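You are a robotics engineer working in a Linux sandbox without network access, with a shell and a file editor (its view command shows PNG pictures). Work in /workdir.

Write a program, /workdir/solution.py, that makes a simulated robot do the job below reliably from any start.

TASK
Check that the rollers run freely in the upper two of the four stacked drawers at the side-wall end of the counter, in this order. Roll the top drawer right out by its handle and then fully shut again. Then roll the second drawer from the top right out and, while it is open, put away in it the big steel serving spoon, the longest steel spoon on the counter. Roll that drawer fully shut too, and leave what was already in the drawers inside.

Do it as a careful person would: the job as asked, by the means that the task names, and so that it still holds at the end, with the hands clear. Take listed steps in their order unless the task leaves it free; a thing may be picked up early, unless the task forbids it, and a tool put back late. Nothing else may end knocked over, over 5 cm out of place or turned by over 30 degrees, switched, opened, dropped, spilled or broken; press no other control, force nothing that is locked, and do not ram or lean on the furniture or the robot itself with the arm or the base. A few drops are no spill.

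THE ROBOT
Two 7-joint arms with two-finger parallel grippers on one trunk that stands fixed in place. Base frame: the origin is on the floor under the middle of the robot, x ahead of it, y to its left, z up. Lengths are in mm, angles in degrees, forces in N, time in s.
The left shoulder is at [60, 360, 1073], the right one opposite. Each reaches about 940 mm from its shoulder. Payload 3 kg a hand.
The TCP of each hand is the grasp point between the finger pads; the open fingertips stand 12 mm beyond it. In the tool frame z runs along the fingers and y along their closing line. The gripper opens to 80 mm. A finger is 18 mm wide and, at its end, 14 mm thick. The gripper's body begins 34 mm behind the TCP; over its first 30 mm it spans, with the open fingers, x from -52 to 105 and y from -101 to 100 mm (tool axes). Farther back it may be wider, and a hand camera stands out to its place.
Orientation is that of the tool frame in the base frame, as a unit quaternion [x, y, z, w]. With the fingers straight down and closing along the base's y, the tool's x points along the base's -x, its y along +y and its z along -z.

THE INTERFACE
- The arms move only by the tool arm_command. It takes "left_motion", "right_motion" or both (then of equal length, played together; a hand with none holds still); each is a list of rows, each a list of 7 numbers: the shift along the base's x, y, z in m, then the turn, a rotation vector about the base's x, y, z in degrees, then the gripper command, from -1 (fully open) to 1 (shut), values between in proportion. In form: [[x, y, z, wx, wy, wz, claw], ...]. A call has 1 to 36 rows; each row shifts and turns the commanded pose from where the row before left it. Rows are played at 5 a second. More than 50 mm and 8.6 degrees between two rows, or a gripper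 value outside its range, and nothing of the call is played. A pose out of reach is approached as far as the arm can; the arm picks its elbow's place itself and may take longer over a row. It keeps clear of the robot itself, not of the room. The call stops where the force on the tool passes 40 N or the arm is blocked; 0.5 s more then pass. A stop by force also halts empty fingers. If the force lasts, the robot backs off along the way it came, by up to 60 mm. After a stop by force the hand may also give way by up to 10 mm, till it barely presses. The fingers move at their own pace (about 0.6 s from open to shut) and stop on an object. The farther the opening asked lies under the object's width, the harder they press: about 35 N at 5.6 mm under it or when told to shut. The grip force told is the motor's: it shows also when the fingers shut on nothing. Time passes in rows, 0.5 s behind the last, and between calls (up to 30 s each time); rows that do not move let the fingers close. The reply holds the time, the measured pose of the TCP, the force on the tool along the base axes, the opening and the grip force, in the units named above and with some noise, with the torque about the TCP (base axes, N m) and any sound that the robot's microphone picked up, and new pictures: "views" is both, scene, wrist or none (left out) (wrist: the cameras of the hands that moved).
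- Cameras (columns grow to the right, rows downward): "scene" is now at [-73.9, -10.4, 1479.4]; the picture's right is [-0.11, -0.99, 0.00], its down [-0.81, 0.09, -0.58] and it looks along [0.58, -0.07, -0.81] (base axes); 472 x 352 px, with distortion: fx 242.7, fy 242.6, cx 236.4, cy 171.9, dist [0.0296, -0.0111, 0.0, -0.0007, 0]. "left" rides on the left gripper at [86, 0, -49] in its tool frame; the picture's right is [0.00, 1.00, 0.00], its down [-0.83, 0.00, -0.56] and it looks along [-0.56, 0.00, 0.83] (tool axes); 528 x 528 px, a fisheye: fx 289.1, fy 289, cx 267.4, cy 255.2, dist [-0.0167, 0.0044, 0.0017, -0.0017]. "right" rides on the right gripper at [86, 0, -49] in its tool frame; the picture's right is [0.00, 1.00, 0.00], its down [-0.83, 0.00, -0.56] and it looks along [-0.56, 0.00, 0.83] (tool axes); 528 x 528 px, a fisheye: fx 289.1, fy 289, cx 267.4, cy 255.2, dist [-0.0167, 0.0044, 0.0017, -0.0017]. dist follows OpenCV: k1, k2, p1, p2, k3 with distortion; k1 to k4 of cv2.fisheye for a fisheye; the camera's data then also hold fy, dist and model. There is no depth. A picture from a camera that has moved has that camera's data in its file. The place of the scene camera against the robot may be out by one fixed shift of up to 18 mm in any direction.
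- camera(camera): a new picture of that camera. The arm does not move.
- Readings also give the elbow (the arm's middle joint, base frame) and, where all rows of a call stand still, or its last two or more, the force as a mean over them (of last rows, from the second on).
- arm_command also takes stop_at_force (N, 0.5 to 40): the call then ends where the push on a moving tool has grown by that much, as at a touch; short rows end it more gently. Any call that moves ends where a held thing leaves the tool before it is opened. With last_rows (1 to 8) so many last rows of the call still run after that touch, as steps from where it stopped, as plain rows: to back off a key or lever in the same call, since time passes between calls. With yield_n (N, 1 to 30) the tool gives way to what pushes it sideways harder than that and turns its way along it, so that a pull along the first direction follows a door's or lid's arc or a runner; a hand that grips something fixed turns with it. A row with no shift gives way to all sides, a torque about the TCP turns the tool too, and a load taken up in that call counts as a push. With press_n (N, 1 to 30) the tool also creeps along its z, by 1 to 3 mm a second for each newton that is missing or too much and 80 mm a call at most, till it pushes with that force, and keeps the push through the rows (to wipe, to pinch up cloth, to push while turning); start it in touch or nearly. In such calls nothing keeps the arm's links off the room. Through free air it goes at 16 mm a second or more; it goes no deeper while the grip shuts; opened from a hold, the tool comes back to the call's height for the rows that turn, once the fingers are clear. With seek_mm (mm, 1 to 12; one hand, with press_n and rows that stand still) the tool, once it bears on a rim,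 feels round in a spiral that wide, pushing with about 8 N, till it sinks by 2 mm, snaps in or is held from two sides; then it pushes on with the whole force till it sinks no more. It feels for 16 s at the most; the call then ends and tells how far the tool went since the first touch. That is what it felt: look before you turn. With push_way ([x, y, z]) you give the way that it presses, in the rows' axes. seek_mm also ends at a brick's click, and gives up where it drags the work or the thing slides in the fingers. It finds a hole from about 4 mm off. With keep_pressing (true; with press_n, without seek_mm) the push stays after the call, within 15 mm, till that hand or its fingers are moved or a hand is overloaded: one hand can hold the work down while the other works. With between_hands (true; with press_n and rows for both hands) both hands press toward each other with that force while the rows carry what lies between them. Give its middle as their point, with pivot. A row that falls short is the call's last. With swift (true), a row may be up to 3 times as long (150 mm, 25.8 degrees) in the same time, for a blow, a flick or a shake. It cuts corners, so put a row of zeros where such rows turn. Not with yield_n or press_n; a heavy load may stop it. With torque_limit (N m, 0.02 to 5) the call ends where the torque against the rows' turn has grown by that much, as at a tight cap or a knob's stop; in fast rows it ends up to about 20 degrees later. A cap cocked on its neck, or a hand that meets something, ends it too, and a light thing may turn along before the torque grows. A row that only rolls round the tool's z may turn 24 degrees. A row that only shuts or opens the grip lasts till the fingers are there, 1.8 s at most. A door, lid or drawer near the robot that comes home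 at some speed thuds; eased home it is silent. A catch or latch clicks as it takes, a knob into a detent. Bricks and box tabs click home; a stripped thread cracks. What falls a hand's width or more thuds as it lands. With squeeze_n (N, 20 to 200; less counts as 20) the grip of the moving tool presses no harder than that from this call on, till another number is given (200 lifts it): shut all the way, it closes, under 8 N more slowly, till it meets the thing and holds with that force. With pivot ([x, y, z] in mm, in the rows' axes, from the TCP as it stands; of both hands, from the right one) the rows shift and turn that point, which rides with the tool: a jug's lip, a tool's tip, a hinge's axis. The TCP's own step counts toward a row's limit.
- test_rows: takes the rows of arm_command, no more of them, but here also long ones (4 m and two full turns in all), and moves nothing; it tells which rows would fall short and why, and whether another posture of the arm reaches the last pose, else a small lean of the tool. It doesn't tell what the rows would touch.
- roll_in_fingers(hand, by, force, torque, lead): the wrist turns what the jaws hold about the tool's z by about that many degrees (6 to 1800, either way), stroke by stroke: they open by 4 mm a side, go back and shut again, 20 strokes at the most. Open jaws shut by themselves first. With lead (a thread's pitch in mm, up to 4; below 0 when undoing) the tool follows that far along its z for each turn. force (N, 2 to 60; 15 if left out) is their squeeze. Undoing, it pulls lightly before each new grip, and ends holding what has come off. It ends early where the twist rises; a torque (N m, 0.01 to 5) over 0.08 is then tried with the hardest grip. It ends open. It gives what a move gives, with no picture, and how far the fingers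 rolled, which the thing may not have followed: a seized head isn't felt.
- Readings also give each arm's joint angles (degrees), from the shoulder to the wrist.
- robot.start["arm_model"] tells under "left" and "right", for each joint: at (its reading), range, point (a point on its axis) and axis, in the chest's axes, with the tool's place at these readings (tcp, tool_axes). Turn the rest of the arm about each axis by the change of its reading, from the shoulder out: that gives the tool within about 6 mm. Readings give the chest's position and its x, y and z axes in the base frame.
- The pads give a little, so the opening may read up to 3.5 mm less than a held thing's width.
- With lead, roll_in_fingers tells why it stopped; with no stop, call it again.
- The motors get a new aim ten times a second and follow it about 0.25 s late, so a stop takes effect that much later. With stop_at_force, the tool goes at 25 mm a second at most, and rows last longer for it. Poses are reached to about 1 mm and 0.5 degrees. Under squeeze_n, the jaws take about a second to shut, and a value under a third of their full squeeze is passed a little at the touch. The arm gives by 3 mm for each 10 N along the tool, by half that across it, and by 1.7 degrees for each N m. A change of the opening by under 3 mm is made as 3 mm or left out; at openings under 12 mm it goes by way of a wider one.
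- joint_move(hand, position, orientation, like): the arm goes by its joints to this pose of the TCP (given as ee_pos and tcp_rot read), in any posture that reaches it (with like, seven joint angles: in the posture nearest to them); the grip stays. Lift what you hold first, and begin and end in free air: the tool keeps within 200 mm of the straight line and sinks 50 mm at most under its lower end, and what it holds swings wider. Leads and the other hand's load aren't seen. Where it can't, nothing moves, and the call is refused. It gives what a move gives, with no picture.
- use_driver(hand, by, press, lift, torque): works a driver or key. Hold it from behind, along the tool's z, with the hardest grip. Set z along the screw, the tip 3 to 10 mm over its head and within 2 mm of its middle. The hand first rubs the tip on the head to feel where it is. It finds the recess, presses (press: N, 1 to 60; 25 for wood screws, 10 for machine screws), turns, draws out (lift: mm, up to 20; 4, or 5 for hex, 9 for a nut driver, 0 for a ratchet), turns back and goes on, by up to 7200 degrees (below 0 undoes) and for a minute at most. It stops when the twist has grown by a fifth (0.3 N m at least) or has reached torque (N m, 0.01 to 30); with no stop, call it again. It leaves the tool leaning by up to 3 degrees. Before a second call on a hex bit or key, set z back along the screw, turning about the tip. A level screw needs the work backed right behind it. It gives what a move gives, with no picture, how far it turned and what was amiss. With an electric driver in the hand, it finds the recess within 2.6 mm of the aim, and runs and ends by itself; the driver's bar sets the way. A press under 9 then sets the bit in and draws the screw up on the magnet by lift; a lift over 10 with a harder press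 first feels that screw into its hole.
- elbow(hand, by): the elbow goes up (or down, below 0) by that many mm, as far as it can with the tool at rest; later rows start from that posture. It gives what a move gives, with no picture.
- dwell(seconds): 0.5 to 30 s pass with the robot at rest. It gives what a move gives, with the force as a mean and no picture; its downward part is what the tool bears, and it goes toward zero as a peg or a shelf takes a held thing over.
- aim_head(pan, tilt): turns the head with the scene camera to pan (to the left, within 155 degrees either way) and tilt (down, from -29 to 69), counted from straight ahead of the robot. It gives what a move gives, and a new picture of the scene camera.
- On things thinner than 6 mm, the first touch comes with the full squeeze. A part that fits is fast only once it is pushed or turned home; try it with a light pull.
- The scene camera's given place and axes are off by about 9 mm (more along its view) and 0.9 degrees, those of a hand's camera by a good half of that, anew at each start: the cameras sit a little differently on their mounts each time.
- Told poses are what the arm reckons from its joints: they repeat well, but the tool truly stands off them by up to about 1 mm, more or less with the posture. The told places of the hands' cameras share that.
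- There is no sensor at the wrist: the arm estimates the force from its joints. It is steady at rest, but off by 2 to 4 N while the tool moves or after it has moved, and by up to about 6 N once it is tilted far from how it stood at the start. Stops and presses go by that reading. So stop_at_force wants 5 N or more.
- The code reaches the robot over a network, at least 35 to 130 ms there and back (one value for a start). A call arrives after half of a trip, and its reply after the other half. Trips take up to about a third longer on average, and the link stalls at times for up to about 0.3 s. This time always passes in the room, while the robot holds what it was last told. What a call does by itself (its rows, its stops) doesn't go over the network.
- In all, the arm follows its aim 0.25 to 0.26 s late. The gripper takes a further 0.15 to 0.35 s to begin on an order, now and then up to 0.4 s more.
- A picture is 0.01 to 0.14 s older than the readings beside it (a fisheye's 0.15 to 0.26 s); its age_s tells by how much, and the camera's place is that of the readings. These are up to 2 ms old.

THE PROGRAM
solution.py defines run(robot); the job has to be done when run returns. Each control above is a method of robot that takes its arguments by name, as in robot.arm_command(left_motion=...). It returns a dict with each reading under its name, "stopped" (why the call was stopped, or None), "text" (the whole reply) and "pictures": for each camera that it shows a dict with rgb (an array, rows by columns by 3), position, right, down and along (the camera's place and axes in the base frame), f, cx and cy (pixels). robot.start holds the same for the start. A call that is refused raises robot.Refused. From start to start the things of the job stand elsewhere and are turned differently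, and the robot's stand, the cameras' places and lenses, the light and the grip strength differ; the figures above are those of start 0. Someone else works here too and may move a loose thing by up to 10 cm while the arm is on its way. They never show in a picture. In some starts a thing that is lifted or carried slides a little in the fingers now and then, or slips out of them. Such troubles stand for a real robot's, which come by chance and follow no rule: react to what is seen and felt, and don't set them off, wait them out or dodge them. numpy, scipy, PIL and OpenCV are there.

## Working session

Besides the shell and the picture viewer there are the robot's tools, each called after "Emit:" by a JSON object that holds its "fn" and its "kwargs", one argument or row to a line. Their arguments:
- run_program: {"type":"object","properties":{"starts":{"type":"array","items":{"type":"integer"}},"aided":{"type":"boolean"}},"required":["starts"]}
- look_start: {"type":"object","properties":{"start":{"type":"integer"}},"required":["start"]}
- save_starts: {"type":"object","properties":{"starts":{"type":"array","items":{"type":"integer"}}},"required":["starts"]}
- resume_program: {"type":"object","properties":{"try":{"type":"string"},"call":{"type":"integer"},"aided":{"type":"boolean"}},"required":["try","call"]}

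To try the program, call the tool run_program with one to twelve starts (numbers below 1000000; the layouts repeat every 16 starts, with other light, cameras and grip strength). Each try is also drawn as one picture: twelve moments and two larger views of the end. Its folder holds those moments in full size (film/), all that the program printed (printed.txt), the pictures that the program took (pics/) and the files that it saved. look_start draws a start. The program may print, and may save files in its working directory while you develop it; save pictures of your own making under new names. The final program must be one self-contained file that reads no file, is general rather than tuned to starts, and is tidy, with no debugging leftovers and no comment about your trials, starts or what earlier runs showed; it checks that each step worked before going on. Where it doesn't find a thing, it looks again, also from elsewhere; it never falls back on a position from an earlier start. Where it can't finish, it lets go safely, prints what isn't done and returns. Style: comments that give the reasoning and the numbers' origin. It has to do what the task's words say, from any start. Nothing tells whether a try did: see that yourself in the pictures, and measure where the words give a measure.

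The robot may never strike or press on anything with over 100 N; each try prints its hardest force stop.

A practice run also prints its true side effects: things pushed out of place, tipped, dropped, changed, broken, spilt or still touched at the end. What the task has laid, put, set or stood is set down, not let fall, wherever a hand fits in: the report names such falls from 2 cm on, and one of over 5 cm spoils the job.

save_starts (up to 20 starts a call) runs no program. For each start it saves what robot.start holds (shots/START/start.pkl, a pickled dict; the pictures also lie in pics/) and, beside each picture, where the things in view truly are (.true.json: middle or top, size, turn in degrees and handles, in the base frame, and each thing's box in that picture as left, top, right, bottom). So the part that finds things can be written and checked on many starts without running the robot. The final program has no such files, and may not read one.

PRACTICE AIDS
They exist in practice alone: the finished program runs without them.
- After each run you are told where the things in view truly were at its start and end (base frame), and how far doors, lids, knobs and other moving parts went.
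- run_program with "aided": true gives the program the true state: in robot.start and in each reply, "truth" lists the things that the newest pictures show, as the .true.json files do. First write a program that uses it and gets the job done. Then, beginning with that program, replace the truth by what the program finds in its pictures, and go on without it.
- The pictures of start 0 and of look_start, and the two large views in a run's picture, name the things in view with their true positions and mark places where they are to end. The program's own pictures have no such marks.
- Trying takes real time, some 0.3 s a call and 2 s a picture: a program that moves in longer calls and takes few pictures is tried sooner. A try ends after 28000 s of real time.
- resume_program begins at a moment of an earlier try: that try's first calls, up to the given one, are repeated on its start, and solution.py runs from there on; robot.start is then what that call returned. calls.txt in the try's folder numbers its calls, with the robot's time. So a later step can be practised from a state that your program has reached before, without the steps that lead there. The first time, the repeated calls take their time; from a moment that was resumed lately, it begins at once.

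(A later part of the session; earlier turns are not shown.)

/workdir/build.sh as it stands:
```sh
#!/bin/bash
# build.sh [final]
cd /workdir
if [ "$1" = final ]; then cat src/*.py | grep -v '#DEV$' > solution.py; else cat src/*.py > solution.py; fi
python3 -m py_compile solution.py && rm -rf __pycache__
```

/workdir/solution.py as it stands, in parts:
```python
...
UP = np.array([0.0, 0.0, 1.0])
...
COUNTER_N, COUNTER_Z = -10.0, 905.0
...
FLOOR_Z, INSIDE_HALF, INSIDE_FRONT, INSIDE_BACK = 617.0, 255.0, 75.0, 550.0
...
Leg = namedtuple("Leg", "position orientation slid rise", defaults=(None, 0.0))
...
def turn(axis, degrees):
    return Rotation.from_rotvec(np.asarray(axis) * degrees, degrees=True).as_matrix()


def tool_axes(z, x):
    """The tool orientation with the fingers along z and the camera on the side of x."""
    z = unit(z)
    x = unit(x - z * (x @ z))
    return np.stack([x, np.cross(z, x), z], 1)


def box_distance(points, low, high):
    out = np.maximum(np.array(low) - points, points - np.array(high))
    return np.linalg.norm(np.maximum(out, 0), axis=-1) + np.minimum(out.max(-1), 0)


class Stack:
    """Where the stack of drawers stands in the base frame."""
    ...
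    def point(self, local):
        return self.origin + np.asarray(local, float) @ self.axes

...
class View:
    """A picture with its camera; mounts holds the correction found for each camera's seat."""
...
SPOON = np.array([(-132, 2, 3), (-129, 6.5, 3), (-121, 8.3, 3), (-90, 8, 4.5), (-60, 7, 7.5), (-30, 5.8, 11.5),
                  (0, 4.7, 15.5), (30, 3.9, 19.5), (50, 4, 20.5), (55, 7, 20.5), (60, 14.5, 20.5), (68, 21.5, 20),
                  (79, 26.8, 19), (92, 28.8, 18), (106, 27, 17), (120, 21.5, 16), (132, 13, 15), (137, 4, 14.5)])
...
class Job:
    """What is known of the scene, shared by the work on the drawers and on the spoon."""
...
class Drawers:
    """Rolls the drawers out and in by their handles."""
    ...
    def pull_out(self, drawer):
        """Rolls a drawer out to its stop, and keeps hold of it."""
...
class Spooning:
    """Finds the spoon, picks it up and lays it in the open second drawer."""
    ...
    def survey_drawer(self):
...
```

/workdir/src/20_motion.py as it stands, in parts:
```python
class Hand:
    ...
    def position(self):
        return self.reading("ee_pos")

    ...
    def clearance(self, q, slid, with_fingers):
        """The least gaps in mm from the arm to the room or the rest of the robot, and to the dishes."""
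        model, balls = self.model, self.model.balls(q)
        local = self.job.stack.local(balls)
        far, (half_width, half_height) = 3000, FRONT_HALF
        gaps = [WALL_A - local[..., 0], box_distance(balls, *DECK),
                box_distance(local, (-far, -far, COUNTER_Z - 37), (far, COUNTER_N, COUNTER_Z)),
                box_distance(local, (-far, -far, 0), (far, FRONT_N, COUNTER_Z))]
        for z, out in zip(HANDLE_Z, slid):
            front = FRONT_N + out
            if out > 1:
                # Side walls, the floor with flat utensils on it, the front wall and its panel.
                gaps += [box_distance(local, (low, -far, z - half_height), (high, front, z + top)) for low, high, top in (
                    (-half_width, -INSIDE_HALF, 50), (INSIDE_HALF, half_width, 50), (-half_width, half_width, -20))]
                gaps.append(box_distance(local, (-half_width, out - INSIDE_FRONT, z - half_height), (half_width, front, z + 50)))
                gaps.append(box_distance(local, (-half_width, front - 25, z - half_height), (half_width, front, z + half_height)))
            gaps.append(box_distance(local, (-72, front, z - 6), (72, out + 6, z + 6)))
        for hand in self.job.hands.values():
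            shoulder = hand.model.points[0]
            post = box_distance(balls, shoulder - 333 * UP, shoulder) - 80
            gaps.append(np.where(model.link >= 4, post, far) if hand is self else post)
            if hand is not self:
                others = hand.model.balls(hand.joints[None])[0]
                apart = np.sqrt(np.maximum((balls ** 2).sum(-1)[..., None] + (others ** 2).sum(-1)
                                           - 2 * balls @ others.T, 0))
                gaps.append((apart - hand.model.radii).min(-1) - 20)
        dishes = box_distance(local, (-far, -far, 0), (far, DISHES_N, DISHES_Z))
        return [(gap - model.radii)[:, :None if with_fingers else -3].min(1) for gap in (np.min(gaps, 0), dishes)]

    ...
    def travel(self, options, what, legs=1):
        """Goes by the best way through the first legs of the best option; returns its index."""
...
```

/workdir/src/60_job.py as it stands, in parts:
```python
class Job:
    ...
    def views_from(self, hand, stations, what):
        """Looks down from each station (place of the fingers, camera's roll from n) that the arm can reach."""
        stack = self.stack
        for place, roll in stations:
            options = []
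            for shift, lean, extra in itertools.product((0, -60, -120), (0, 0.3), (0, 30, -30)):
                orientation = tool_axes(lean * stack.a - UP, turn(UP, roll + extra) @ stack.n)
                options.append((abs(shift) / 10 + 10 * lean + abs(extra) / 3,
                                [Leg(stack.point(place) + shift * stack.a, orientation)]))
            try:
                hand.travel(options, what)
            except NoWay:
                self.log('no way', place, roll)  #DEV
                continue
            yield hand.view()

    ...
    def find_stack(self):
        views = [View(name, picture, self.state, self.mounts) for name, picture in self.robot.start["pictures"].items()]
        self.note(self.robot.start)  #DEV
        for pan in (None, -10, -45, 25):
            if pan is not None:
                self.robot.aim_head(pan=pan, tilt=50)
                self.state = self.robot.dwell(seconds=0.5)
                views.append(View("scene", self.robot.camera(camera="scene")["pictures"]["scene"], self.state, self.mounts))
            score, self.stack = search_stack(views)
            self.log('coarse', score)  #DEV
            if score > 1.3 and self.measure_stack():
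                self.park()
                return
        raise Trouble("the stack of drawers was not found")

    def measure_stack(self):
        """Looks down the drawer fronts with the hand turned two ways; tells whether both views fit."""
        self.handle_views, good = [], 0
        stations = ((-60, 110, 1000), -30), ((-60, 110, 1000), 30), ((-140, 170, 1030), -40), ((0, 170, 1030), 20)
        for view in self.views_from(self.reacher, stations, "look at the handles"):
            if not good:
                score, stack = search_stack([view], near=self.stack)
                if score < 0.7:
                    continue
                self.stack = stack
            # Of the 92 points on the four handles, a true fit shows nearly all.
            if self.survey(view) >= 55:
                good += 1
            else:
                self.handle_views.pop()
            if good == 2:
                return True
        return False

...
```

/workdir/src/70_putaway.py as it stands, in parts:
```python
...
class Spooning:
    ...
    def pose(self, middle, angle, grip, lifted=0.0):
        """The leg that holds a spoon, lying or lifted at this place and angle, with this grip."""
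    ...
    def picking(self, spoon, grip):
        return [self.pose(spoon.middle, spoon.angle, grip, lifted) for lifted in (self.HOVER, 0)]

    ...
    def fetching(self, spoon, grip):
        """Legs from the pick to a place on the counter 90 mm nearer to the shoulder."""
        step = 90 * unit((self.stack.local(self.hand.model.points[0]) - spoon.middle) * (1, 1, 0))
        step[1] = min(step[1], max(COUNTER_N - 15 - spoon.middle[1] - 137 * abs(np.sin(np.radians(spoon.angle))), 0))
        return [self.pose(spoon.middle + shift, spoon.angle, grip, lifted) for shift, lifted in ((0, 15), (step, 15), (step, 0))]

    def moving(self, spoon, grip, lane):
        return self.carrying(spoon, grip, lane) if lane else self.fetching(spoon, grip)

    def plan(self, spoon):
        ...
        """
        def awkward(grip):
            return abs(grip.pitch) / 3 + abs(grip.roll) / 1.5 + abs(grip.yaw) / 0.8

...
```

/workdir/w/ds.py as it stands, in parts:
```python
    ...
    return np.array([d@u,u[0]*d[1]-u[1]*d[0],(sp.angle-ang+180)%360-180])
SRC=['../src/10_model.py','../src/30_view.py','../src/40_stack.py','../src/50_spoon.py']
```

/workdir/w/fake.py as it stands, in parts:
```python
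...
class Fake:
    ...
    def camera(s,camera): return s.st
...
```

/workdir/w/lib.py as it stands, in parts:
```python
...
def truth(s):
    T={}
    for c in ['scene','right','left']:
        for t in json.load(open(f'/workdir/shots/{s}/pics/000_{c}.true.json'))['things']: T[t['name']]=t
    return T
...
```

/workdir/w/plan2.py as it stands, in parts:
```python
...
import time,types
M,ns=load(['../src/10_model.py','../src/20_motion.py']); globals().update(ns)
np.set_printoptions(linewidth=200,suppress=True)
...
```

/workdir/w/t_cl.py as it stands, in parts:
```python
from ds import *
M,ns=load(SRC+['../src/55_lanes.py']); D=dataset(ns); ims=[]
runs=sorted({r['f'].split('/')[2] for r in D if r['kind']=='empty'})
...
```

View /workdir/w/m.png

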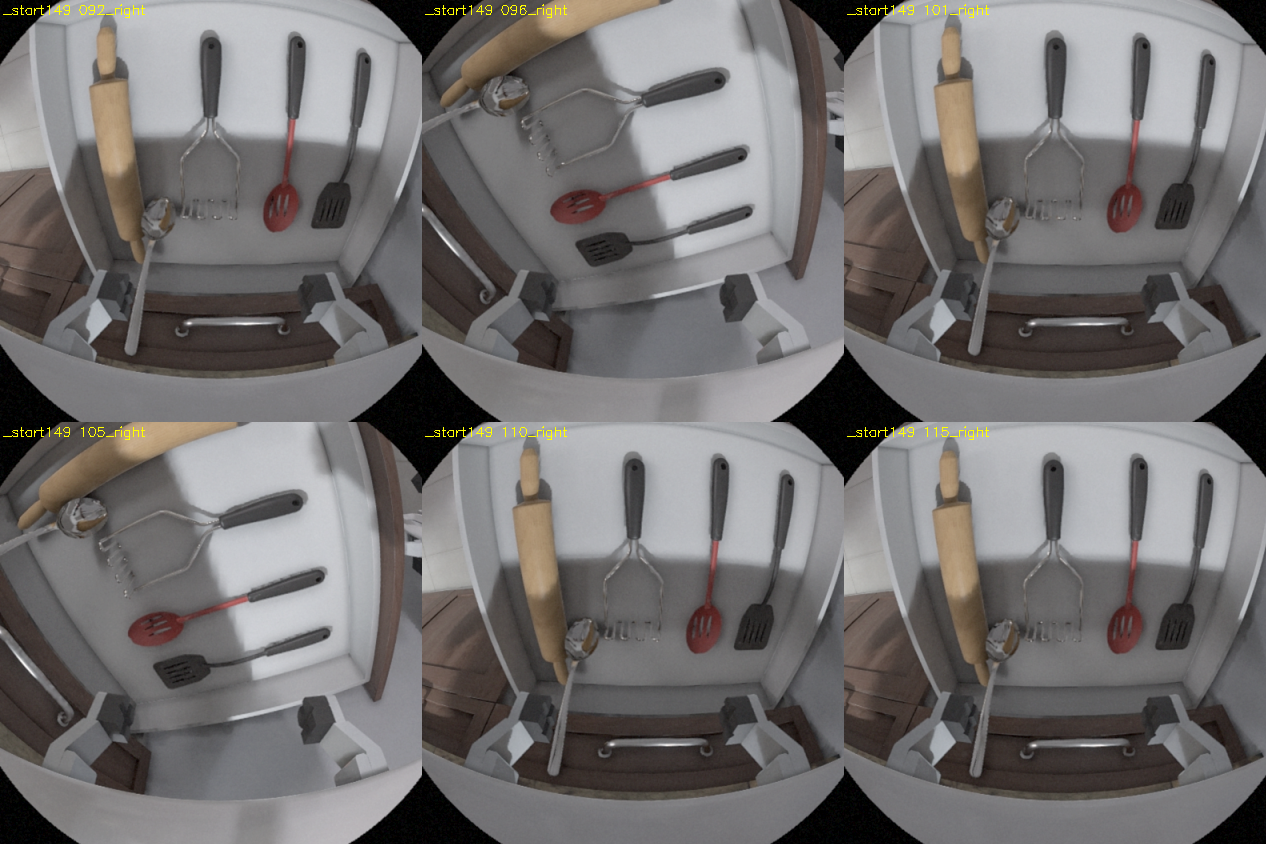

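View /workdir/w/m2.png

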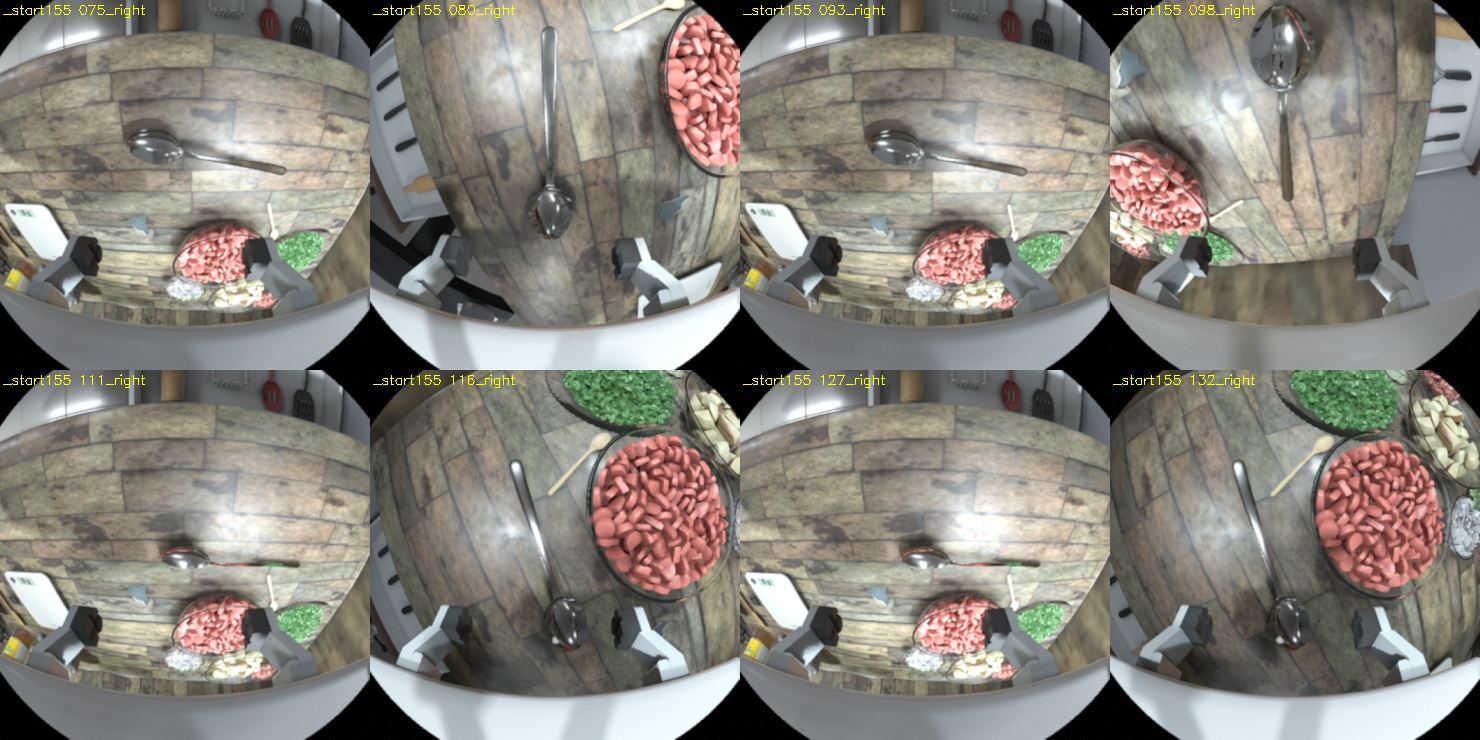

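Emit:
{"fn": "run_program", "kwargs": {
  "starts": [156,157,158,159,160,162,164,165,166,167,168,169]
}}

```text
start 156: the program ran to its end; ended at 218 s after 80 calls; force stops 0; side effects: none; picture: runs/037_start156/film.png
truly, at the start (base frame, mm): top drawer middle [841.0, -292.0, 779.0], slid to 0.0 (shut 0.0, open 475.0); second drawer middle [841.0, -292.0, 635.0], slid to 0.0 (shut 0.0, open 475.0); serving spoon middle [660.0, -253.0, 916.0], turned 43.0 degrees
truly, at the end (base frame, mm): top drawer middle [841.0, -292.0, 779.0], slid to 0.0 (shut 0.0, open 475.0); second drawer middle [841.0, -292.0, 635.0], slid to -0.0 (shut 0.0, open 475.0); carrot dish middle [914.0, -452.0, 937.0], turned -135.0 degrees; third drawer middle [841.0, -292.0, 491.0], slid to 0.0 (shut 0.0, open 475.0); small wooden spoon middle [941.0, -330.0, 909.0], turned -22.0 degrees
truly, parts that move: top drawer slides from 0 (shut) to 475 (open) mm: 0 at the start, 0 to 448.2 on the way, 0 at the end; second drawer slides from 0 (shut) to 475 (open) mm: 0 at the start, 0 to 448.2 on the way, -0 at the end; third drawer slides from 0 (shut) to 475 (open) mm: 0 at the start, 0 to 0 on the way, 0 at the end
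Drawer 1 meets the robot's own deck at about 448 of 475 mm.
Drawer 2 meets the robot's own deck at about 449 of 475 mm.
Both drawers ran and are shut, with the spoon in the second.

start 157: the program ran to its end; ended at 213 s after 81 calls; force stops 0; side effects: none; picture: runs/037_start157/film.png
truly, at the start (base frame, mm): top drawer middle [841.0, -292.0, 779.0], slid to 0.0 (shut 0.0, open 475.0); second drawer middle [841.0, -292.0, 635.0], slid to 0.0 (shut 0.0, open 475.0); serving spoon middle [713.0, -336.0, 916.0], turned -155.0 degrees
truly, at the end (base frame, mm): top drawer middle [841.0, -292.0, 779.0], slid to -0.0 (shut 0.0, open 475.0); second drawer middle [841.0, -292.0, 635.0], slid to -0.0 (shut 0.0, open 475.0); carrot dish middle [914.0, -452.0, 937.0], turned -135.0 degrees; third drawer middle [841.0, -292.0, 491.0], slid to 0.0 (shut 0.0, open 475.0); small wooden spoon middle [941.0, -330.0, 909.0], turned -22.0 degrees
truly, parts that move: top drawer slides from 0 (shut) to 475 (open) mm: 0 at the start, 0 to 448.3 on the way, -0 at the end; second drawer slides from 0 (shut) to 475 (open) mm: 0 at the start, 0 to 448.3 on the way, -0 at the end; third drawer slides from 0 (shut) to 475 (open) mm: 0 at the start, 0 to 0 on the way, 0 at the end
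Drawer 1 meets the robot's own deck at about 449 of 475 mm.
Drawer 2 meets the robot's own deck at about 448 of 475 mm.
Both drawers ran and are shut, with the spoon in the second.

start 158: the program ran to its end; ended at 218 s after 80 calls; force stops 0; side effects: none; picture: runs/037_start158/film.png
truly, at the start (base frame, mm): top drawer middle [983.0, -222.0, 779.0], slid to 0.0 (shut 0.0, open 475.0); second drawer middle [983.0, -222.0, 635.0], slid to 0.0 (shut 0.0, open 475.0); serving spoon middle [759.0, -254.0, 916.0], turned -88.0 degrees
truly, at the end (base frame, mm): top drawer middle [983.0, -222.0, 779.0], slid to 0.0 (shut 0.0, open 475.0); second drawer middle [982.0, -221.0, 635.0], slid to 0.5 (shut 0.0, open 475.0); carrot dish middle [1056.0, -381.0, 937.0], turned -135.0 degrees; third drawer middle [983.0, -222.0, 491.0], slid to 0.0 (shut 0.0, open 475.0); small wooden spoon middle [1083.0, -260.0, 909.0], turned -22.0 degrees
truly, parts that move: top drawer slides from 0 (shut) to 475 (open) mm: 0 at the start, 0 to 475 on the way, 0 at the end; second drawer slides from 0 (shut) to 475 (open) mm: 0 at the start, 0 to 475 on the way, 0.5 at the end; third drawer slides from 0 (shut) to 475 (open) mm: 0 at the start, 0 to 0 on the way, 0 at the end
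Both drawers ran and are shut, with the spoon in the second.

start 159: the program ran to its end; ended at 213 s after 80 calls; force stops 0; side effects: none; picture: runs/037_start159/film.png
truly, at the start (base frame, mm): top drawer middle [841.0, -222.0, 779.0], slid to 0.0 (shut 0.0, open 475.0); second drawer middle [841.0, -222.0, 635.0], slid to 0.0 (shut 0.0, open 475.0); serving spoon middle [656.0, -305.0, 916.0], turned 29.0 degrees
truly, at the end (base frame, mm): top drawer middle [841.0, -222.0, 779.0], slid to -0.0 (shut 0.0, open 475.0); second drawer middle [841.0, -222.0, 635.0], slid to -0.0 (shut 0.0, open 475.0); carrot dish middle [914.0, -381.0, 937.0], turned -135.0 degrees; third drawer middle [841.0, -222.0, 491.0], slid to 0.0 (shut 0.0, open 475.0); small wooden spoon middle [941.0, -260.0, 909.0], turned -22.0 degrees
truly, parts that move: top drawer slides from 0 (shut) to 475 (open) mm: 0 at the start, 0 to 447.9 on the way, -0 at the end; second drawer slides from 0 (shut) to 475 (open) mm: 0 at the start, 0 to 448.1 on the way, -0 at the end; third drawer slides from 0 (shut) to 475 (open) mm: 0 at the start, 0 to 0 on the way, 0 at the end
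Drawer 1 meets the robot's own deck at about 448 of 475 mm.
Drawer 2 meets the robot's own deck at about 448 of 475 mm.
Both drawers ran and are shut, with the spoon in the second.

start 160: the program ran to its end; ended at 215 s after 80 calls; force stops 0; side effects: none; picture: runs/037_start160/film.png
truly, at the start (base frame, mm): top drawer middle [841.0, -222.0, 779.0], slid to 0.0 (shut 0.0, open 475.0); second drawer middle [841.0, -222.0, 635.0], slid to 0.0 (shut 0.0, open 475.0); serving spoon middle [688.0, -242.0, 916.0], turned 62.0 degrees; small wooden spoon middle [941.0, -260.0, 909.0], turned -22.0 degrees; carrot dish middle [914.0, -381.0, 937.0], turned -135.0 degrees
truly, at the end (base frame, mm): top drawer middle [841.0, -222.0, 779.0], slid to -0.0 (shut 0.0, open 475.0); second drawer middle [841.0, -222.0, 635.0], slid to 0.0 (shut 0.0, open 475.0); carrot dish middle [914.0, -381.0, 937.0], turned -135.0 degrees; third drawer middle [841.0, -222.0, 491.0], slid to 0.0 (shut 0.0, open 475.0); small wooden spoon middle [941.0, -260.0, 909.0], turned -22.0 degrees
truly, parts that move: top drawer slides from 0 (shut) to 475 (open) mm: 0 at the start, 0 to 448.3 on the way, -0 at the end; second drawer slides from 0 (shut) to 475 (open) mm: 0 at the start, 0 to 448.2 on the way, 0 at the end; third drawer slides from 0 (shut) to 475 (open) mm: 0 at the start, 0 to 0 on the way, 0 at the end
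Drawer 1 meets the robot's own deck at about 448 of 475 mm.
Drawer 2 meets the robot's own deck at about 448 of 475 mm.
Both drawers ran and are shut, with the spoon in the second.

start 162: the program ran to its end; ended at 227 s after 87 calls; force stops 1, the hardest at 40 N; side effects: none; picture: runs/037_start162/film.png
truly, at the start (base frame, mm): top drawer middle [841.0, -292.0, 779.0], slid to 0.0 (shut 0.0, open 475.0); second drawer middle [841.0, -292.0, 635.0], slid to 0.0 (shut 0.0, open 475.0); serving spoon middle [782.0, -293.0, 916.0], turned -122.0 degrees
truly, at the end (base frame, mm): top drawer middle [841.0, -292.0, 779.0], slid to 0.1 (shut 0.0, open 475.0); second drawer middle [841.0, -292.0, 635.0], slid to -0.0 (shut 0.0, open 475.0); carrot dish middle [914.0, -452.0, 937.0], turned -135.0 degrees; third drawer middle [841.0, -292.0, 491.0], slid to 0.0 (shut 0.0, open 475.0); small wooden spoon middle [941.0, -331.0, 909.0], turned -22.0 degrees
truly, parts that move: top drawer slides from 0 (shut) to 475 (open) mm: 0 at the start, 0 to 448.3 on the way, 0.1 at the end; second drawer slides from 0 (shut) to 475 (open) mm: 0 at the start, 0 to 448.2 on the way, -0 at the end; third drawer slides from 0 (shut) to 475 (open) mm: 0 at the start, 0 to 0 on the way, 0 at the end
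Drawer 1 meets the robot's own deck at about 447 of 475 mm.
Drawer 2 meets the robot's own deck at about 450 of 475 mm.
Both drawers ran and are shut, with the spoon in the second.

start 164: the program ran to its end; ended at 223 s after 80 calls; force stops 0; side effects: none; picture: runs/037_start164/film.png
truly, at the start (base frame, mm): top drawer middle [912.0, -222.0, 779.0], slid to 0.0 (shut 0.0, open 475.0); second drawer middle [912.0, -222.0, 635.0], slid to 0.0 (shut 0.0, open 475.0); serving spoon middle [734.0, -257.0, 916.0], turned 11.0 degrees
truly, at the end (base frame, mm): top drawer middle [912.0, -222.0, 779.0], slid to -0.0 (shut 0.0, open 475.0); second drawer middle [912.0, -222.0, 635.0], slid to -0.0 (shut 0.0, open 475.0); carrot dish middle [985.0, -381.0, 937.0], turned -135.0 degrees; third drawer middle [912.0, -222.0, 491.0], slid to 0.0 (shut 0.0, open 475.0); small wooden spoon middle [1012.0, -260.0, 909.0], turned -22.0 degrees
truly, parts that move: top drawer slides from 0 (shut) to 475 (open) mm: 0 at the start, 0 to 474.9 on the way, -0 at the end; second drawer slides from 0 (shut) to 475 (open) mm: 0 at the start, 0 to 475 on the way, -0 at the end; third drawer slides from 0 (shut) to 475 (open) mm: 0 at the start, 0 to 0 on the way, 0 at the end
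Both drawers ran and are shut, with the spoon in the second.

start 165: the program ran to its end; ended at 216 s after 80 calls; force stops 0; side effects: none; picture: runs/037_start165/film.png
truly, at the start (base frame, mm): top drawer middle [912.0, -292.0, 779.0], slid to 0.0 (shut 0.0, open 475.0); second drawer middle [912.0, -292.0, 635.0], slid to 0.0 (shut 0.0, open 475.0); serving spoon middle [737.0, -317.0, 916.0], turned 119.0 degrees
truly, at the end (base frame, mm): top drawer middle [912.0, -292.0, 779.0], slid to 0.0 (shut 0.0, open 475.0); second drawer middle [912.0, -292.0, 635.0], slid to -0.0 (shut 0.0, open 475.0); carrot dish middle [985.0, -452.0, 937.0], turned -135.0 degrees; third drawer middle [912.0, -292.0, 491.0], slid to 0.0 (shut 0.0, open 475.0); small wooden spoon middle [1012.0, -330.0, 909.0], turned -22.0 degrees
truly, parts that move: top drawer slides from 0 (shut) to 475 (open) mm: 0 at the start, 0 to 474.9 on the way, 0 at the end; second drawer slides from 0 (shut) to 475 (open) mm: 0 at the start, 0 to 475 on the way, -0 at the end; third drawer slides from 0 (shut) to 475 (open) mm: 0 at the start, 0 to 0 on the way, 0 at the end
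Both drawers ran and are shut, with the spoon in the second.

start 166: the program ran to its end; ended at 254 s after 95 calls; force stops 0; side effects: none; picture: runs/037_start166/film.png
truly, at the start (base frame, mm): top drawer middle [947.0, -186.0, 779.0], slid to 0.0 (shut 0.0, open 475.0); second drawer middle [947.0, -186.0, 635.0], slid to 0.0 (shut 0.0, open 475.0); serving spoon middle [764.0, -248.0, 916.0], turned 40.0 degrees; kitchen scale tare button middle [592.0, -648.0, 924.0], slid to -0.0 (shut 0.0, open 2.0)
truly, at the end (base frame, mm): top drawer middle [947.0, -186.0, 779.0], slid to 0.0 (shut 0.0, open 475.0); second drawer middle [947.0, -186.0, 635.0], slid to -0.0 (shut 0.0, open 475.0); third drawer middle [947.0, -186.0, 491.0], slid to 0.0 (shut 0.0, open 475.0); carrot dish middle [1020.0, -346.0, 937.0], turned -135.0 degrees; small wooden spoon middle [1047.0, -224.0, 909.0], turned -22.0 degrees
truly, parts that move: top drawer slides from 0 (shut) to 475 (open) mm: 0 at the start, 0 to 474.8 on the way, 0 at the end; second drawer slides from 0 (shut) to 475 (open) mm: 0 at the start, 0 to 475 on the way, -0 at the end; kitchen scale tare button slides from 0 (shut) to 2 (open) mm: -0 at the start, -0 to -0 on the way, -0 at the end; third drawer slides from 0 (shut) to 475 (open) mm: 0 at the start, 0 to 0 on the way, 0 at the end
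Both drawers ran and are shut, with the spoon in the second.

start 167: the program ran to its end; ended at 239 s after 88 calls; force stops 0; side effects: none; picture: runs/037_start167/film.png
truly, at the start (base frame, mm): top drawer middle [588.0, -802.0, 779.0], slid to 0.0 (shut 0.0, open 475.0); second drawer middle [588.0, -802.0, 635.0], slid to 0.0 (shut 0.0, open 475.0); serving spoon middle [411.0, -648.0, 916.0], turned -26.0 degrees
truly, at the end (base frame, mm): top drawer middle [588.0, -802.0, 779.0], slid to -0.0 (shut 0.0, open 475.0); second drawer middle [588.0, -802.0, 635.0], slid to -0.0 (shut 0.0, open 475.0); serving spoon middle [610.0, -792.0, 627.0], turned 91.0 degrees; third drawer middle [588.0, -802.0, 491.0], slid to 0.0 (shut 0.0, open 475.0)
truly, parts that move: top drawer slides from 0 (shut) to 475 (open) mm: 0 at the start, 0 to 475 on the way, -0 at the end; second drawer slides from 0 (shut) to 475 (open) mm: 0 at the start, 0 to 475 on the way, -0 at the end; third drawer slides from 0 (shut) to 475 (open) mm: 0 at the start, 0 to 0 on the way, 0 at the end
Both drawers ran and are shut, with the spoon in the second.

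start 168: the program ran to its end; ended at 213 s after 81 calls; force stops 0; side effects: none; picture: runs/037_start168/film.png
truly, at the start (base frame, mm): top drawer middle [983.0, -222.0, 779.0], slid to 0.0 (shut 0.0, open 475.0); second drawer middle [983.0, -222.0, 635.0], slid to 0.0 (shut 0.0, open 475.0); serving spoon middle [843.0, -223.0, 916.0], turned 107.0 degrees
truly, at the end (base frame, mm): top drawer middle [983.0, -222.0, 779.0], slid to -0.0 (shut 0.0, open 475.0); second drawer middle [983.0, -222.0, 635.0], slid to 0.0 (shut 0.0, open 475.0); carrot dish middle [1056.0, -381.0, 937.0], turned -135.0 degrees; third drawer middle [983.0, -222.0, 491.0], slid to 0.0 (shut 0.0, open 475.0); small wooden spoon middle [1083.0, -260.0, 909.0], turned -22.0 degrees
truly, parts that move: top drawer slides from 0 (shut) to 475 (open) mm: 0 at the start, 0 to 474.8 on the way, -0 at the end; second drawer slides from 0 (shut) to 475 (open) mm: 0 at the start, 0 to 475 on the way, 0 at the end; third drawer slides from 0 (shut) to 475 (open) mm: 0 at the start, 0 to 0 on the way, 0 at the end
Both drawers ran and are shut, with the spoon in the second.

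start 169: the program ran to its end; ended at 202 s after 79 calls; force stops 0; side effects: none; picture: runs/037_start169/film.png
truly, at the start (base frame, mm): top drawer middle [770.0, -292.0, 779.0], slid to 0.0 (shut 0.0, open 475.0); second drawer middle [770.0, -292.0, 635.0], slid to 0.0 (shut 0.0, open 475.0); serving spoon middle [599.0, -278.0, 916.0], turned -14.0 degrees; carrot dish middle [844.0, -452.0, 937.0], turned -135.0 degrees; small wooden spoon middle [871.0, -331.0, 909.0], turned -22.0 degrees
truly, at the end (base frame, mm): top drawer middle [770.0, -292.0, 779.0], slid to -0.0 (shut 0.0, open 475.0); second drawer middle [770.0, -292.0, 635.0], slid to 0.0 (shut 0.0, open 475.0); carrot dish middle [844.0, -452.0, 937.0], turned -135.0 degrees; third drawer middle [770.0, -292.0, 491.0], slid to 0.0 (shut 0.0, open 475.0); small wooden spoon middle [871.0, -331.0, 909.0], turned -22.0 degrees
truly, parts that move: top drawer slides from 0 (shut) to 475 (open) mm: 0 at the start, 0 to 348.1 on the way, -0 at the end; second drawer slides from 0 (shut) to 475 (open) mm: 0 at the start, 0 to 348.3 on the way, 0 at the end; third drawer slides from 0 (shut) to 475 (open) mm: 0 at the start, 0 to 0 on the way, 0 at the end
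Drawer 1 meets the robot's own deck at about 348 of 475 mm.
Drawer 2 meets the robot's own deck at about 348 of 475 mm.
Both drawers ran and are shut, with the spoon in the second.
```

```bash
cd /workdir; awk '$1>34 && $1<70' runs/037_start162/log.txt | cut -c1-150; echo; for s in 036_start150 036_start154 037_start166; do echo == $s; awk '$1>140' runs/$s/log.txt | grep "search\|pick\|SLIP\|choice\|lies" | cut -c1-100; done; grep -h SLIP runs/0[23]*/log.txt 2>/dev/null | cut -c1-60 | tr '\n' ';'
```

```text
37.1 grip 11.5 [ 45.6   3.2 796.9] 22.3
38.7   stop left [ 45.4   6.9 796.8] 11.2 stopped in row 4 (left hand): the force on the tool passed its limit at 40 N (the readings are from after th
38.7 roll 40 30 3.7 11.2 [-0. -6. -2.] None
45.7 HOOK 0.0 [ 45.6 -19.  796.6]
54.5   regrip 11.2 38.72530234171077

== 036_start150
146.8 search [-175. -160.  905.] 355.0 0.65
157.8 choice Grip(side=-1, pitch=0, roll=0, yaw=0) 1.5:-100/90/5
158.8 search [-171. -161.  905.] 355.5 0.64
171.0 pick 31.9 [-146.4 -162.9  920.3] 0.1
183.4 search [-130. -212.  905.] 347.5 0.54
203.7 choice Grip(side=-1, pitch=0, roll=-16, yaw=0) 1.5:-100/90/5
204.7 search [-129. -212.  905.] 347.5 0.62
213.9 pick 7.8 [-106.3 -216.8  925.7] 32.8
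236.0 lies [-104.  238.  617.] 90.0 0.55
== 036_start154
148.3 search [-177. -208.  905.] 165.0 0.55
158.6 choice Grip(side=1, pitch=0, roll=16, yaw=0) 1.5:-100/90/5
159.7 search [-178. -207.  905.] 165.5 0.58
169.5 pick 7.6 [-202.2 -200.6  926.5] 44.3
170.7 SLIP [-201. -201.  962.] None
182.6 search [-176. -206.  905.] 156.0 0.5
192.8 choice Grip(side=1, pitch=0, roll=8, yaw=0) 1.5:-100/90/5
193.8 search [-172. -216.  905.] 160.5 0.62
204.0 pick 7.6 [-194.5 -208.1  922.8] 43.9
226.2 lies [-94. 238. 617.] 88.0 0.58
== 037_start166
143.6 search [-173. -161.  905.] 354.5 0.56
152.6 choice Grip(side=-1, pitch=0, roll=0, yaw=0) 1.4:-100/90/5
153.6 search [-170. -161.  905.] 355.5 0.59
163.1 pick 7.8 [-146.3 -163.   920.4] 31.2
164.2 SLIP [-146. -162.  955.] None
176.9 search [-175. -161.  905.] 355.5 0.55
186.6 choice Grip(side=-1, pitch=0, roll=0, yaw=0) 1.4:-100/90/5
187.7 search [-172. -161.  905.] 356.5 0.6
197.4 pick 7.8 [-148.4 -162.3  920.4] 30.4
219.9 lies [-102.  234.  617.] 90.0 0.58
209.3 SLIP [-90. -89. 959.] None;172.8 SLIP [-87.  26. 957.] thud;162.7 SLIP [ -95. -106.  956.] None;161.0 SLIP [-135. -118.  956.] None;176.4 SLIP [-95.  42. 957.] thud;144.2 SLIP [ -96. -100.  956.] None;160.3 SLIP [ -96. -144.  956.] None;169.1 SLIP [-94.   9. 956.] thud;170.7 SLIP [-201. -201.  962.] None;164.2 SLIP [-146. -162.  955.] None;
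```

```bash
cd /workdir; tail -2 runs/036_start149/calls.txt; cat >> solution.py <<'E'


def run(robot):
    job = Job(robot)
    job.stack = Stack(*STK)
    drawers = Drawers(job)
    drawers.hand = job.hands['left']
    drawers.hand.claw = 0.0
    drawers.pull_out(1)
    Spooning(job).survey_drawer()
    print(job.truth.get('serving spoon'))
E
python3 - <<'E'
import json
v=[json.loads(l) for l in open('/workdir/runs/036_start149/views.txt')][-1]
open('/workdir/solution.py','a').write(f"\nSTK={v['stack']}\n")
E
```

```text
99 267.5 s arm_command
100 268.8 s arm_command
```

Emit:
{"fn": "resume_program", "kwargs": {
  "try": "036_start149",
  "call": 100,
  "aided": true
}}

```text
start 149: the program ran to its end; ended at 317 s after 21 calls; force stops 0; side effects: drawers drawer3 is still touched; picture: runs/038_start149/film.png
truly, at the start (base frame, mm): top drawer middle [912.0, -292.0, 779.0], slid to 0.0 (shut 0.0, open 475.0); second drawer middle [912.0, -292.0, 635.0], slid to 0.0 (shut 0.0, open 475.0); serving spoon middle [737.0, -317.0, 916.0], turned 118.0 degrees
truly, at the end (base frame, mm): top drawer middle [912.0, -292.0, 779.0], slid to -0.0 (shut 0.0, open 475.0); second drawer middle [576.0, 43.0, 635.0], slid to 475.0 (shut 0.0, open 475.0); serving spoon middle [545.0, -171.0, 667.0], turned 22.0 degrees; second drawer inside top [623.0, -4.0, 617.0], turned -135.0 degrees; potato masher middle [563.0, 10.0, 647.0], turned -41.0 degrees; slotted spoon middle [658.0, 74.0, 628.0], turned -44.0 degrees; rolling pin middle [496.0, -131.0, 644.0], turned -45.0 degrees; turner middle [736.0, 153.0, 626.0], turned -45.0 degrees
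truly, parts that move: top drawer slides from 0 (shut) to 475 (open) mm: 0 at the start, 0 to 475 on the way, -0 at the end; second drawer slides from 0 (shut) to 475 (open) mm: 0 at the start, 0 to 475 on the way, 475 at the end; third drawer slides from 0 (shut) to 475 (open) mm: 0 at the start, 0 to 0 on the way, 0 at the end
{'name': 'serving spoon', 'centre': [545.0, -171.0, 667.0], 'size': [268.0, 57.0, 21.0], 'yaw': 22.0, 'tilt': 23, 'foot_top_z': [605.0, 730.0], 'handles': [[513.0, -184.0, 681.0]]}
```

```bash
cd /workdir; ./build.sh final; wc solution.py; grep -n "DEV\|log(\|dbg\|DROP\|WEAK\|FETCH\|truth\|open(" solution.py; python3 -m pyflakes solution.py 2>&1 | head; awk 'length>125' solution.py | cut -c1-170; grep -n "#" solution.py | grep -i "trial\|start\|run\b\|runs\|layout\|earlier" ; python3 - <<'E'
import ast,re
s=open('/workdir/solution.py').read(); t=ast.parse(s)
names=[n.name for n in ast.walk(t) if isinstance(n,(ast.FunctionDef,ast.ClassDef))]+re.findall(r'\b[A-Z][A-Z_]{2,}\b',s)
print([n for n in set(names) if len(re.findall(r'\b'+n+r'\b',s))<2])
E
```

```text
 1202  8571 65388 solution.py
350:        self.light = np.log(self.rgb.mean(2) + 8)
351:        red, green, blue = np.moveaxis(np.log(cv2.GaussianBlur(self.rgb, (0, 0), 1.0) + 8), 2, 0)
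python3.13: No module named pyflakes
                gaps.append(box_distance(local, (-half_width, out - INSIDE_FRONT, z - half_height), (half_width, front, z + 50)))
                gaps.append(box_distance(local, (-half_width, front - 25, z - half_height), (half_width, front, z + half_height)))
    spread = np.concatenate([[12, 12, 14, 0.7, 0.7, 0.7] if name == "scene" else [3, 3, 4, 0.35, 0.35, 0.35] for name in names])
            overlap = clutter * footprint + sum(thing * body * np.clip((tall - underside) / 5, 0, 1) for thing, tall in things)
        return [self.pose(spoon.middle + shift, spoon.angle, grip, lifted) for shift, lifted in ((0, 15), (step, 15), (step, 0))]
            if np.linalg.norm(spoon.middle - planned.middle) < 20 and abs((spoon.angle - planned.angle + 180) % 360 - 180) < 6:
571:    # Reflections fill the bowl with edges that run every way, unlike a joint or a shadow's rim,
664:            trials.append(Lane(overlap.sum() * cell ** 2 / 100 + abs(lean) / 4, a, angle, lean))  # cost in cm2
['MORPH_TOPHAT', 'BORDER_REPLICATE', 'INTER_LINEAR']
```

```bash
cd /workdir; awk 'length>120' solution.py | cut -c1-175
```

```text
                gaps += [box_distance(local, (low, -far, z - half_height), (high, front, z + top)) for low, high, top in (
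                gaps.append(box_distance(local, (-half_width, out - INSIDE_FRONT, z - half_height), (half_width, front, z + 50)))
                gaps.append(box_distance(local, (-half_width, front - 25, z - half_height), (half_width, front, z + half_height)))
    spread = np.concatenate([[12, 12, 14, 0.7, 0.7, 0.7] if name == "scene" else [3, 3, 4, 0.35, 0.35, 0.35] for name in names])
            overlap = clutter * footprint + sum(thing * body * np.clip((tall - underside) / 5, 0, 1) for thing, tall in things)
                views.append(View("scene", self.robot.camera(camera="scene")["pictures"]["scene"], self.state, self.mounts))
        self.reacher.travel([(abs(a + 150) / 20 + abs(roll) / 30, [Leg(self.stack.point((a, -130, self.WAIT_Z)), tool_axes(
            -UP, turn(UP, roll) @ self.stack.n))]) for a in (-150, -250) for roll in (0, 60, -60)], "wait over the counter")
            idle.travel([(0, [Leg(np.array([x, 600, idle.position[2]]), idle.orientation)]) for x in (400, 480)], "its side")
        return [self.pose(spoon.middle + shift, spoon.angle, grip, lifted) for shift, lifted in ((0, 15), (step, 15), (step, 0))]
        options = [(awkward(grip) + (lane.cost if lane else 30), self.picking(spoon, grip) + self.moving(spoon, grip, lane))
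            if np.linalg.norm(spoon.middle - planned.middle) < 20 and abs((spoon.angle - planned.angle + 180) % 360 - 180) < 6:
        views = itertools.chain([self.hand.view()], self.job.views_from(self.hand, self.over_drawer, "look into the drawer"))
    print(f"Not done: {'; '.join(undone)}." if undone else "Both drawers ran and are shut, with the spoon in the second.")
```

```bash
cd /workdir; cp -r src w/src_bak4; python3 - <<'E'
def rep(p, *pairs):
    s=open(p).read()
    for a,b in pairs:
        assert s.count(a)==1,(p,a)
        s=s.replace(a,b)
    open(p,'w').write(s)

rep('src/20_motion.py',
("""                # Side walls, the floor with flat utensils on it, the front wall and its panel.
                gaps += [box_distance(local, (low, -far, z - half_height), (high, front, z + top)) for low, high, top in (
                    (-half_width, -INSIDE_HALF, 50), (INSIDE_HALF, half_width, 50), (-half_width, half_width, -20))]
                gaps.append(box_distance(local, (-half_width, out - INSIDE_FRONT, z - half_height), (half_width, front, z + 50)))
                gaps.append(box_distance(local, (-half_width, front - 25, z - half_height), (half_width, front, z + half_height)))
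""","""                # Side walls, the floor with flat utensils on it, the front wall and its panel.
                for low, high, back, top in (
                        (-half_width, -INSIDE_HALF, -far, 50), (INSIDE_HALF, half_width, -far, 50),
                        (-half_width, half_width, -far, -20), (-half_width, half_width, out - INSIDE_FRONT, 50),
                        (-half_width, half_width, front - 25, half_height)):
                    gaps.append(box_distance(local, (low, back, z - half_height), (high, front, z + top)))
"""),
("""            gaps.append(box_distance(local, (-72, front, z - 6), (72, out + 6, z + 6)))
        for hand in self.job.hands.values():
            shoulder = hand.model.points[0]
""","""            gaps.append(box_distance(local, (-72, front, z - 6), (72, out + 6, z + 6)))  # the handle
        for hand in self.job.hands.values():
            shoulder = hand.model.points[0]  # it stands on a post from the deck, 160 mm thick
"""))
rep('src/40_stack.py',
("""    spread = np.concatenate([[12, 12, 14, 0.7, 0.7, 0.7] if name == "scene" else [3, 3, 4, 0.35, 0.35, 0.35] for name in names])
""","""    of_head, of_hand = (12, 12, 14, 0.7, 0.7, 0.7), (3, 3, 4, 0.35, 0.35, 0.35)
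    spread = np.concatenate([of_head if name == "scene" else of_hand for name in names])
"""))
rep('src/55_lanes.py',
("""            overlap = clutter * footprint + sum(thing * body * np.clip((tall - underside) / 5, 0, 1) for thing, tall in things)
""","""            too_tall = sum(thing * np.clip((tall - underside) / 5, 0, 1) for thing, tall in things)
            overlap = clutter * footprint + too_tall * body
"""))
rep('src/60_job.py',
("""                views.append(View("scene", self.robot.camera(camera="scene")["pictures"]["scene"], self.state, self.mounts))
""","""                picture = self.robot.camera(camera="scene")["pictures"]["scene"]
                views.append(View("scene", picture, self.state, self.mounts))
"""),
("""            if score > 1.3 and self.measure_stack():
""","""            if score > 1.3 and self.measure_stack():  # a clear handle adds about 0.5 to the score
"""),
("""                if score < 0.7:
""","""                if score < 0.7:  # a hand's picture counts half
"""),
("""        self.reacher.travel([(abs(a + 150) / 20 + abs(roll) / 30, [Leg(self.stack.point((a, -130, self.WAIT_Z)), tool_axes(
            -UP, turn(UP, roll) @ self.stack.n))]) for a in (-150, -250) for roll in (0, 60, -60)], "wait over the counter")
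""","""        options = []
        for a, roll in itertools.product((-150, -250), (0, 60, -60)):
            leg = Leg(self.stack.point((a, -130, self.WAIT_Z)), tool_axes(-UP, turn(UP, roll) @ self.stack.n))
            options.append((abs(a + 150) / 20 + abs(roll) / 30, [leg]))
        self.reacher.travel(options, "wait over the counter")
"""),
("""            idle.travel([(0, [Leg(np.array([x, 600, idle.position[2]]), idle.orientation)]) for x in (400, 480)], "its side")
""","""            places = [np.array([x, 600, idle.position[2]]) for x in (400, 480)]
            idle.travel([(0, [Leg(place, idle.orientation)]) for place in places], "its side")
"""))
rep('src/70_putaway.py',
("""        step[1] = min(step[1], max(COUNTER_N - 15 - spoon.middle[1] - 137 * abs(np.sin(np.radians(spoon.angle))), 0))
        return [self.pose(spoon.middle + shift, spoon.angle, grip, lifted) for shift, lifted in ((0, 15), (step, 15), (step, 0))]
""","""        nearest = spoon.middle[1] + SPOON[-1, 0] * abs(np.sin(np.radians(spoon.angle)))
        step[1] = min(step[1], max(COUNTER_N - 15 - nearest, 0))  # its end stays 15 mm off the counter's edge
        return [self.pose(spoon.middle + shift, spoon.angle, grip, lifted)
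                for shift, lifted in ((0, 15), (step, 15), (step, 0))]
"""),
("""        def awkward(grip):
""","""        def awkward(grip):  # pitch leaves the pads square to the handle's edges; roll and yaw do not
"""),
("""        options = [(awkward(grip) + (lane.cost if lane else 30), self.picking(spoon, grip) + self.moving(spoon, grip, lane))
                   for grip, lane in choices]
""","""        # Fetching means a second pick, so it costs as much as a path that nearly grazes something.
        options = [(awkward(grip) + (lane.cost if lane else 30),
                    self.picking(spoon, grip) + self.moving(spoon, grip, lane)) for grip, lane in choices]
"""),
("""            if np.linalg.norm(spoon.middle - planned.middle) < 20 and abs((spoon.angle - planned.angle + 180) % 360 - 180) < 6:
                break
""","""            turned = abs((spoon.angle - planned.angle + 180) % 360 - 180)
            if np.linalg.norm(spoon.middle - planned.middle) < 20 and turned < 6:  # the plan's gaps allow that much
                break
"""),
("""        views = itertools.chain([self.hand.view()], self.job.views_from(self.hand, self.over_drawer, "look into the drawer"))
        for view in views:
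""","""        from_elsewhere = self.job.views_from(self.hand, self.over_drawer, "look into the drawer")
        for view in itertools.chain([self.hand.view()], from_elsewhere):
"""))
rep('src/80_run.py',
("""    print(f"Not done: {'; '.join(undone)}." if undone else "Both drawers ran and are shut, with the spoon in the second.")
""","""    if undone:
        print(f"Not done: {'; '.join(undone)}.")
    else:
        print("Both drawers ran and are shut, with the spoon in the second.")
"""))
E
grep -h " coarse " runs/03[5-7]*/log.txt | awk '{printf "%.2f ", $3}'; ./build.sh final; awk 'length>120' solution.py; cp solution.py w/final_v1.py
```

```text
2.10 2.05 2.41 2.77 2.69 1.97 2.07 2.10 2.37 2.07 1.69 2.18 2.75 2.42 3.07 2.15 2.30 2.61 1.84 2.12 2.48 2.88 2.24 2.67 2.45 2.10 2.64 2.89 2.39 2.75 
```

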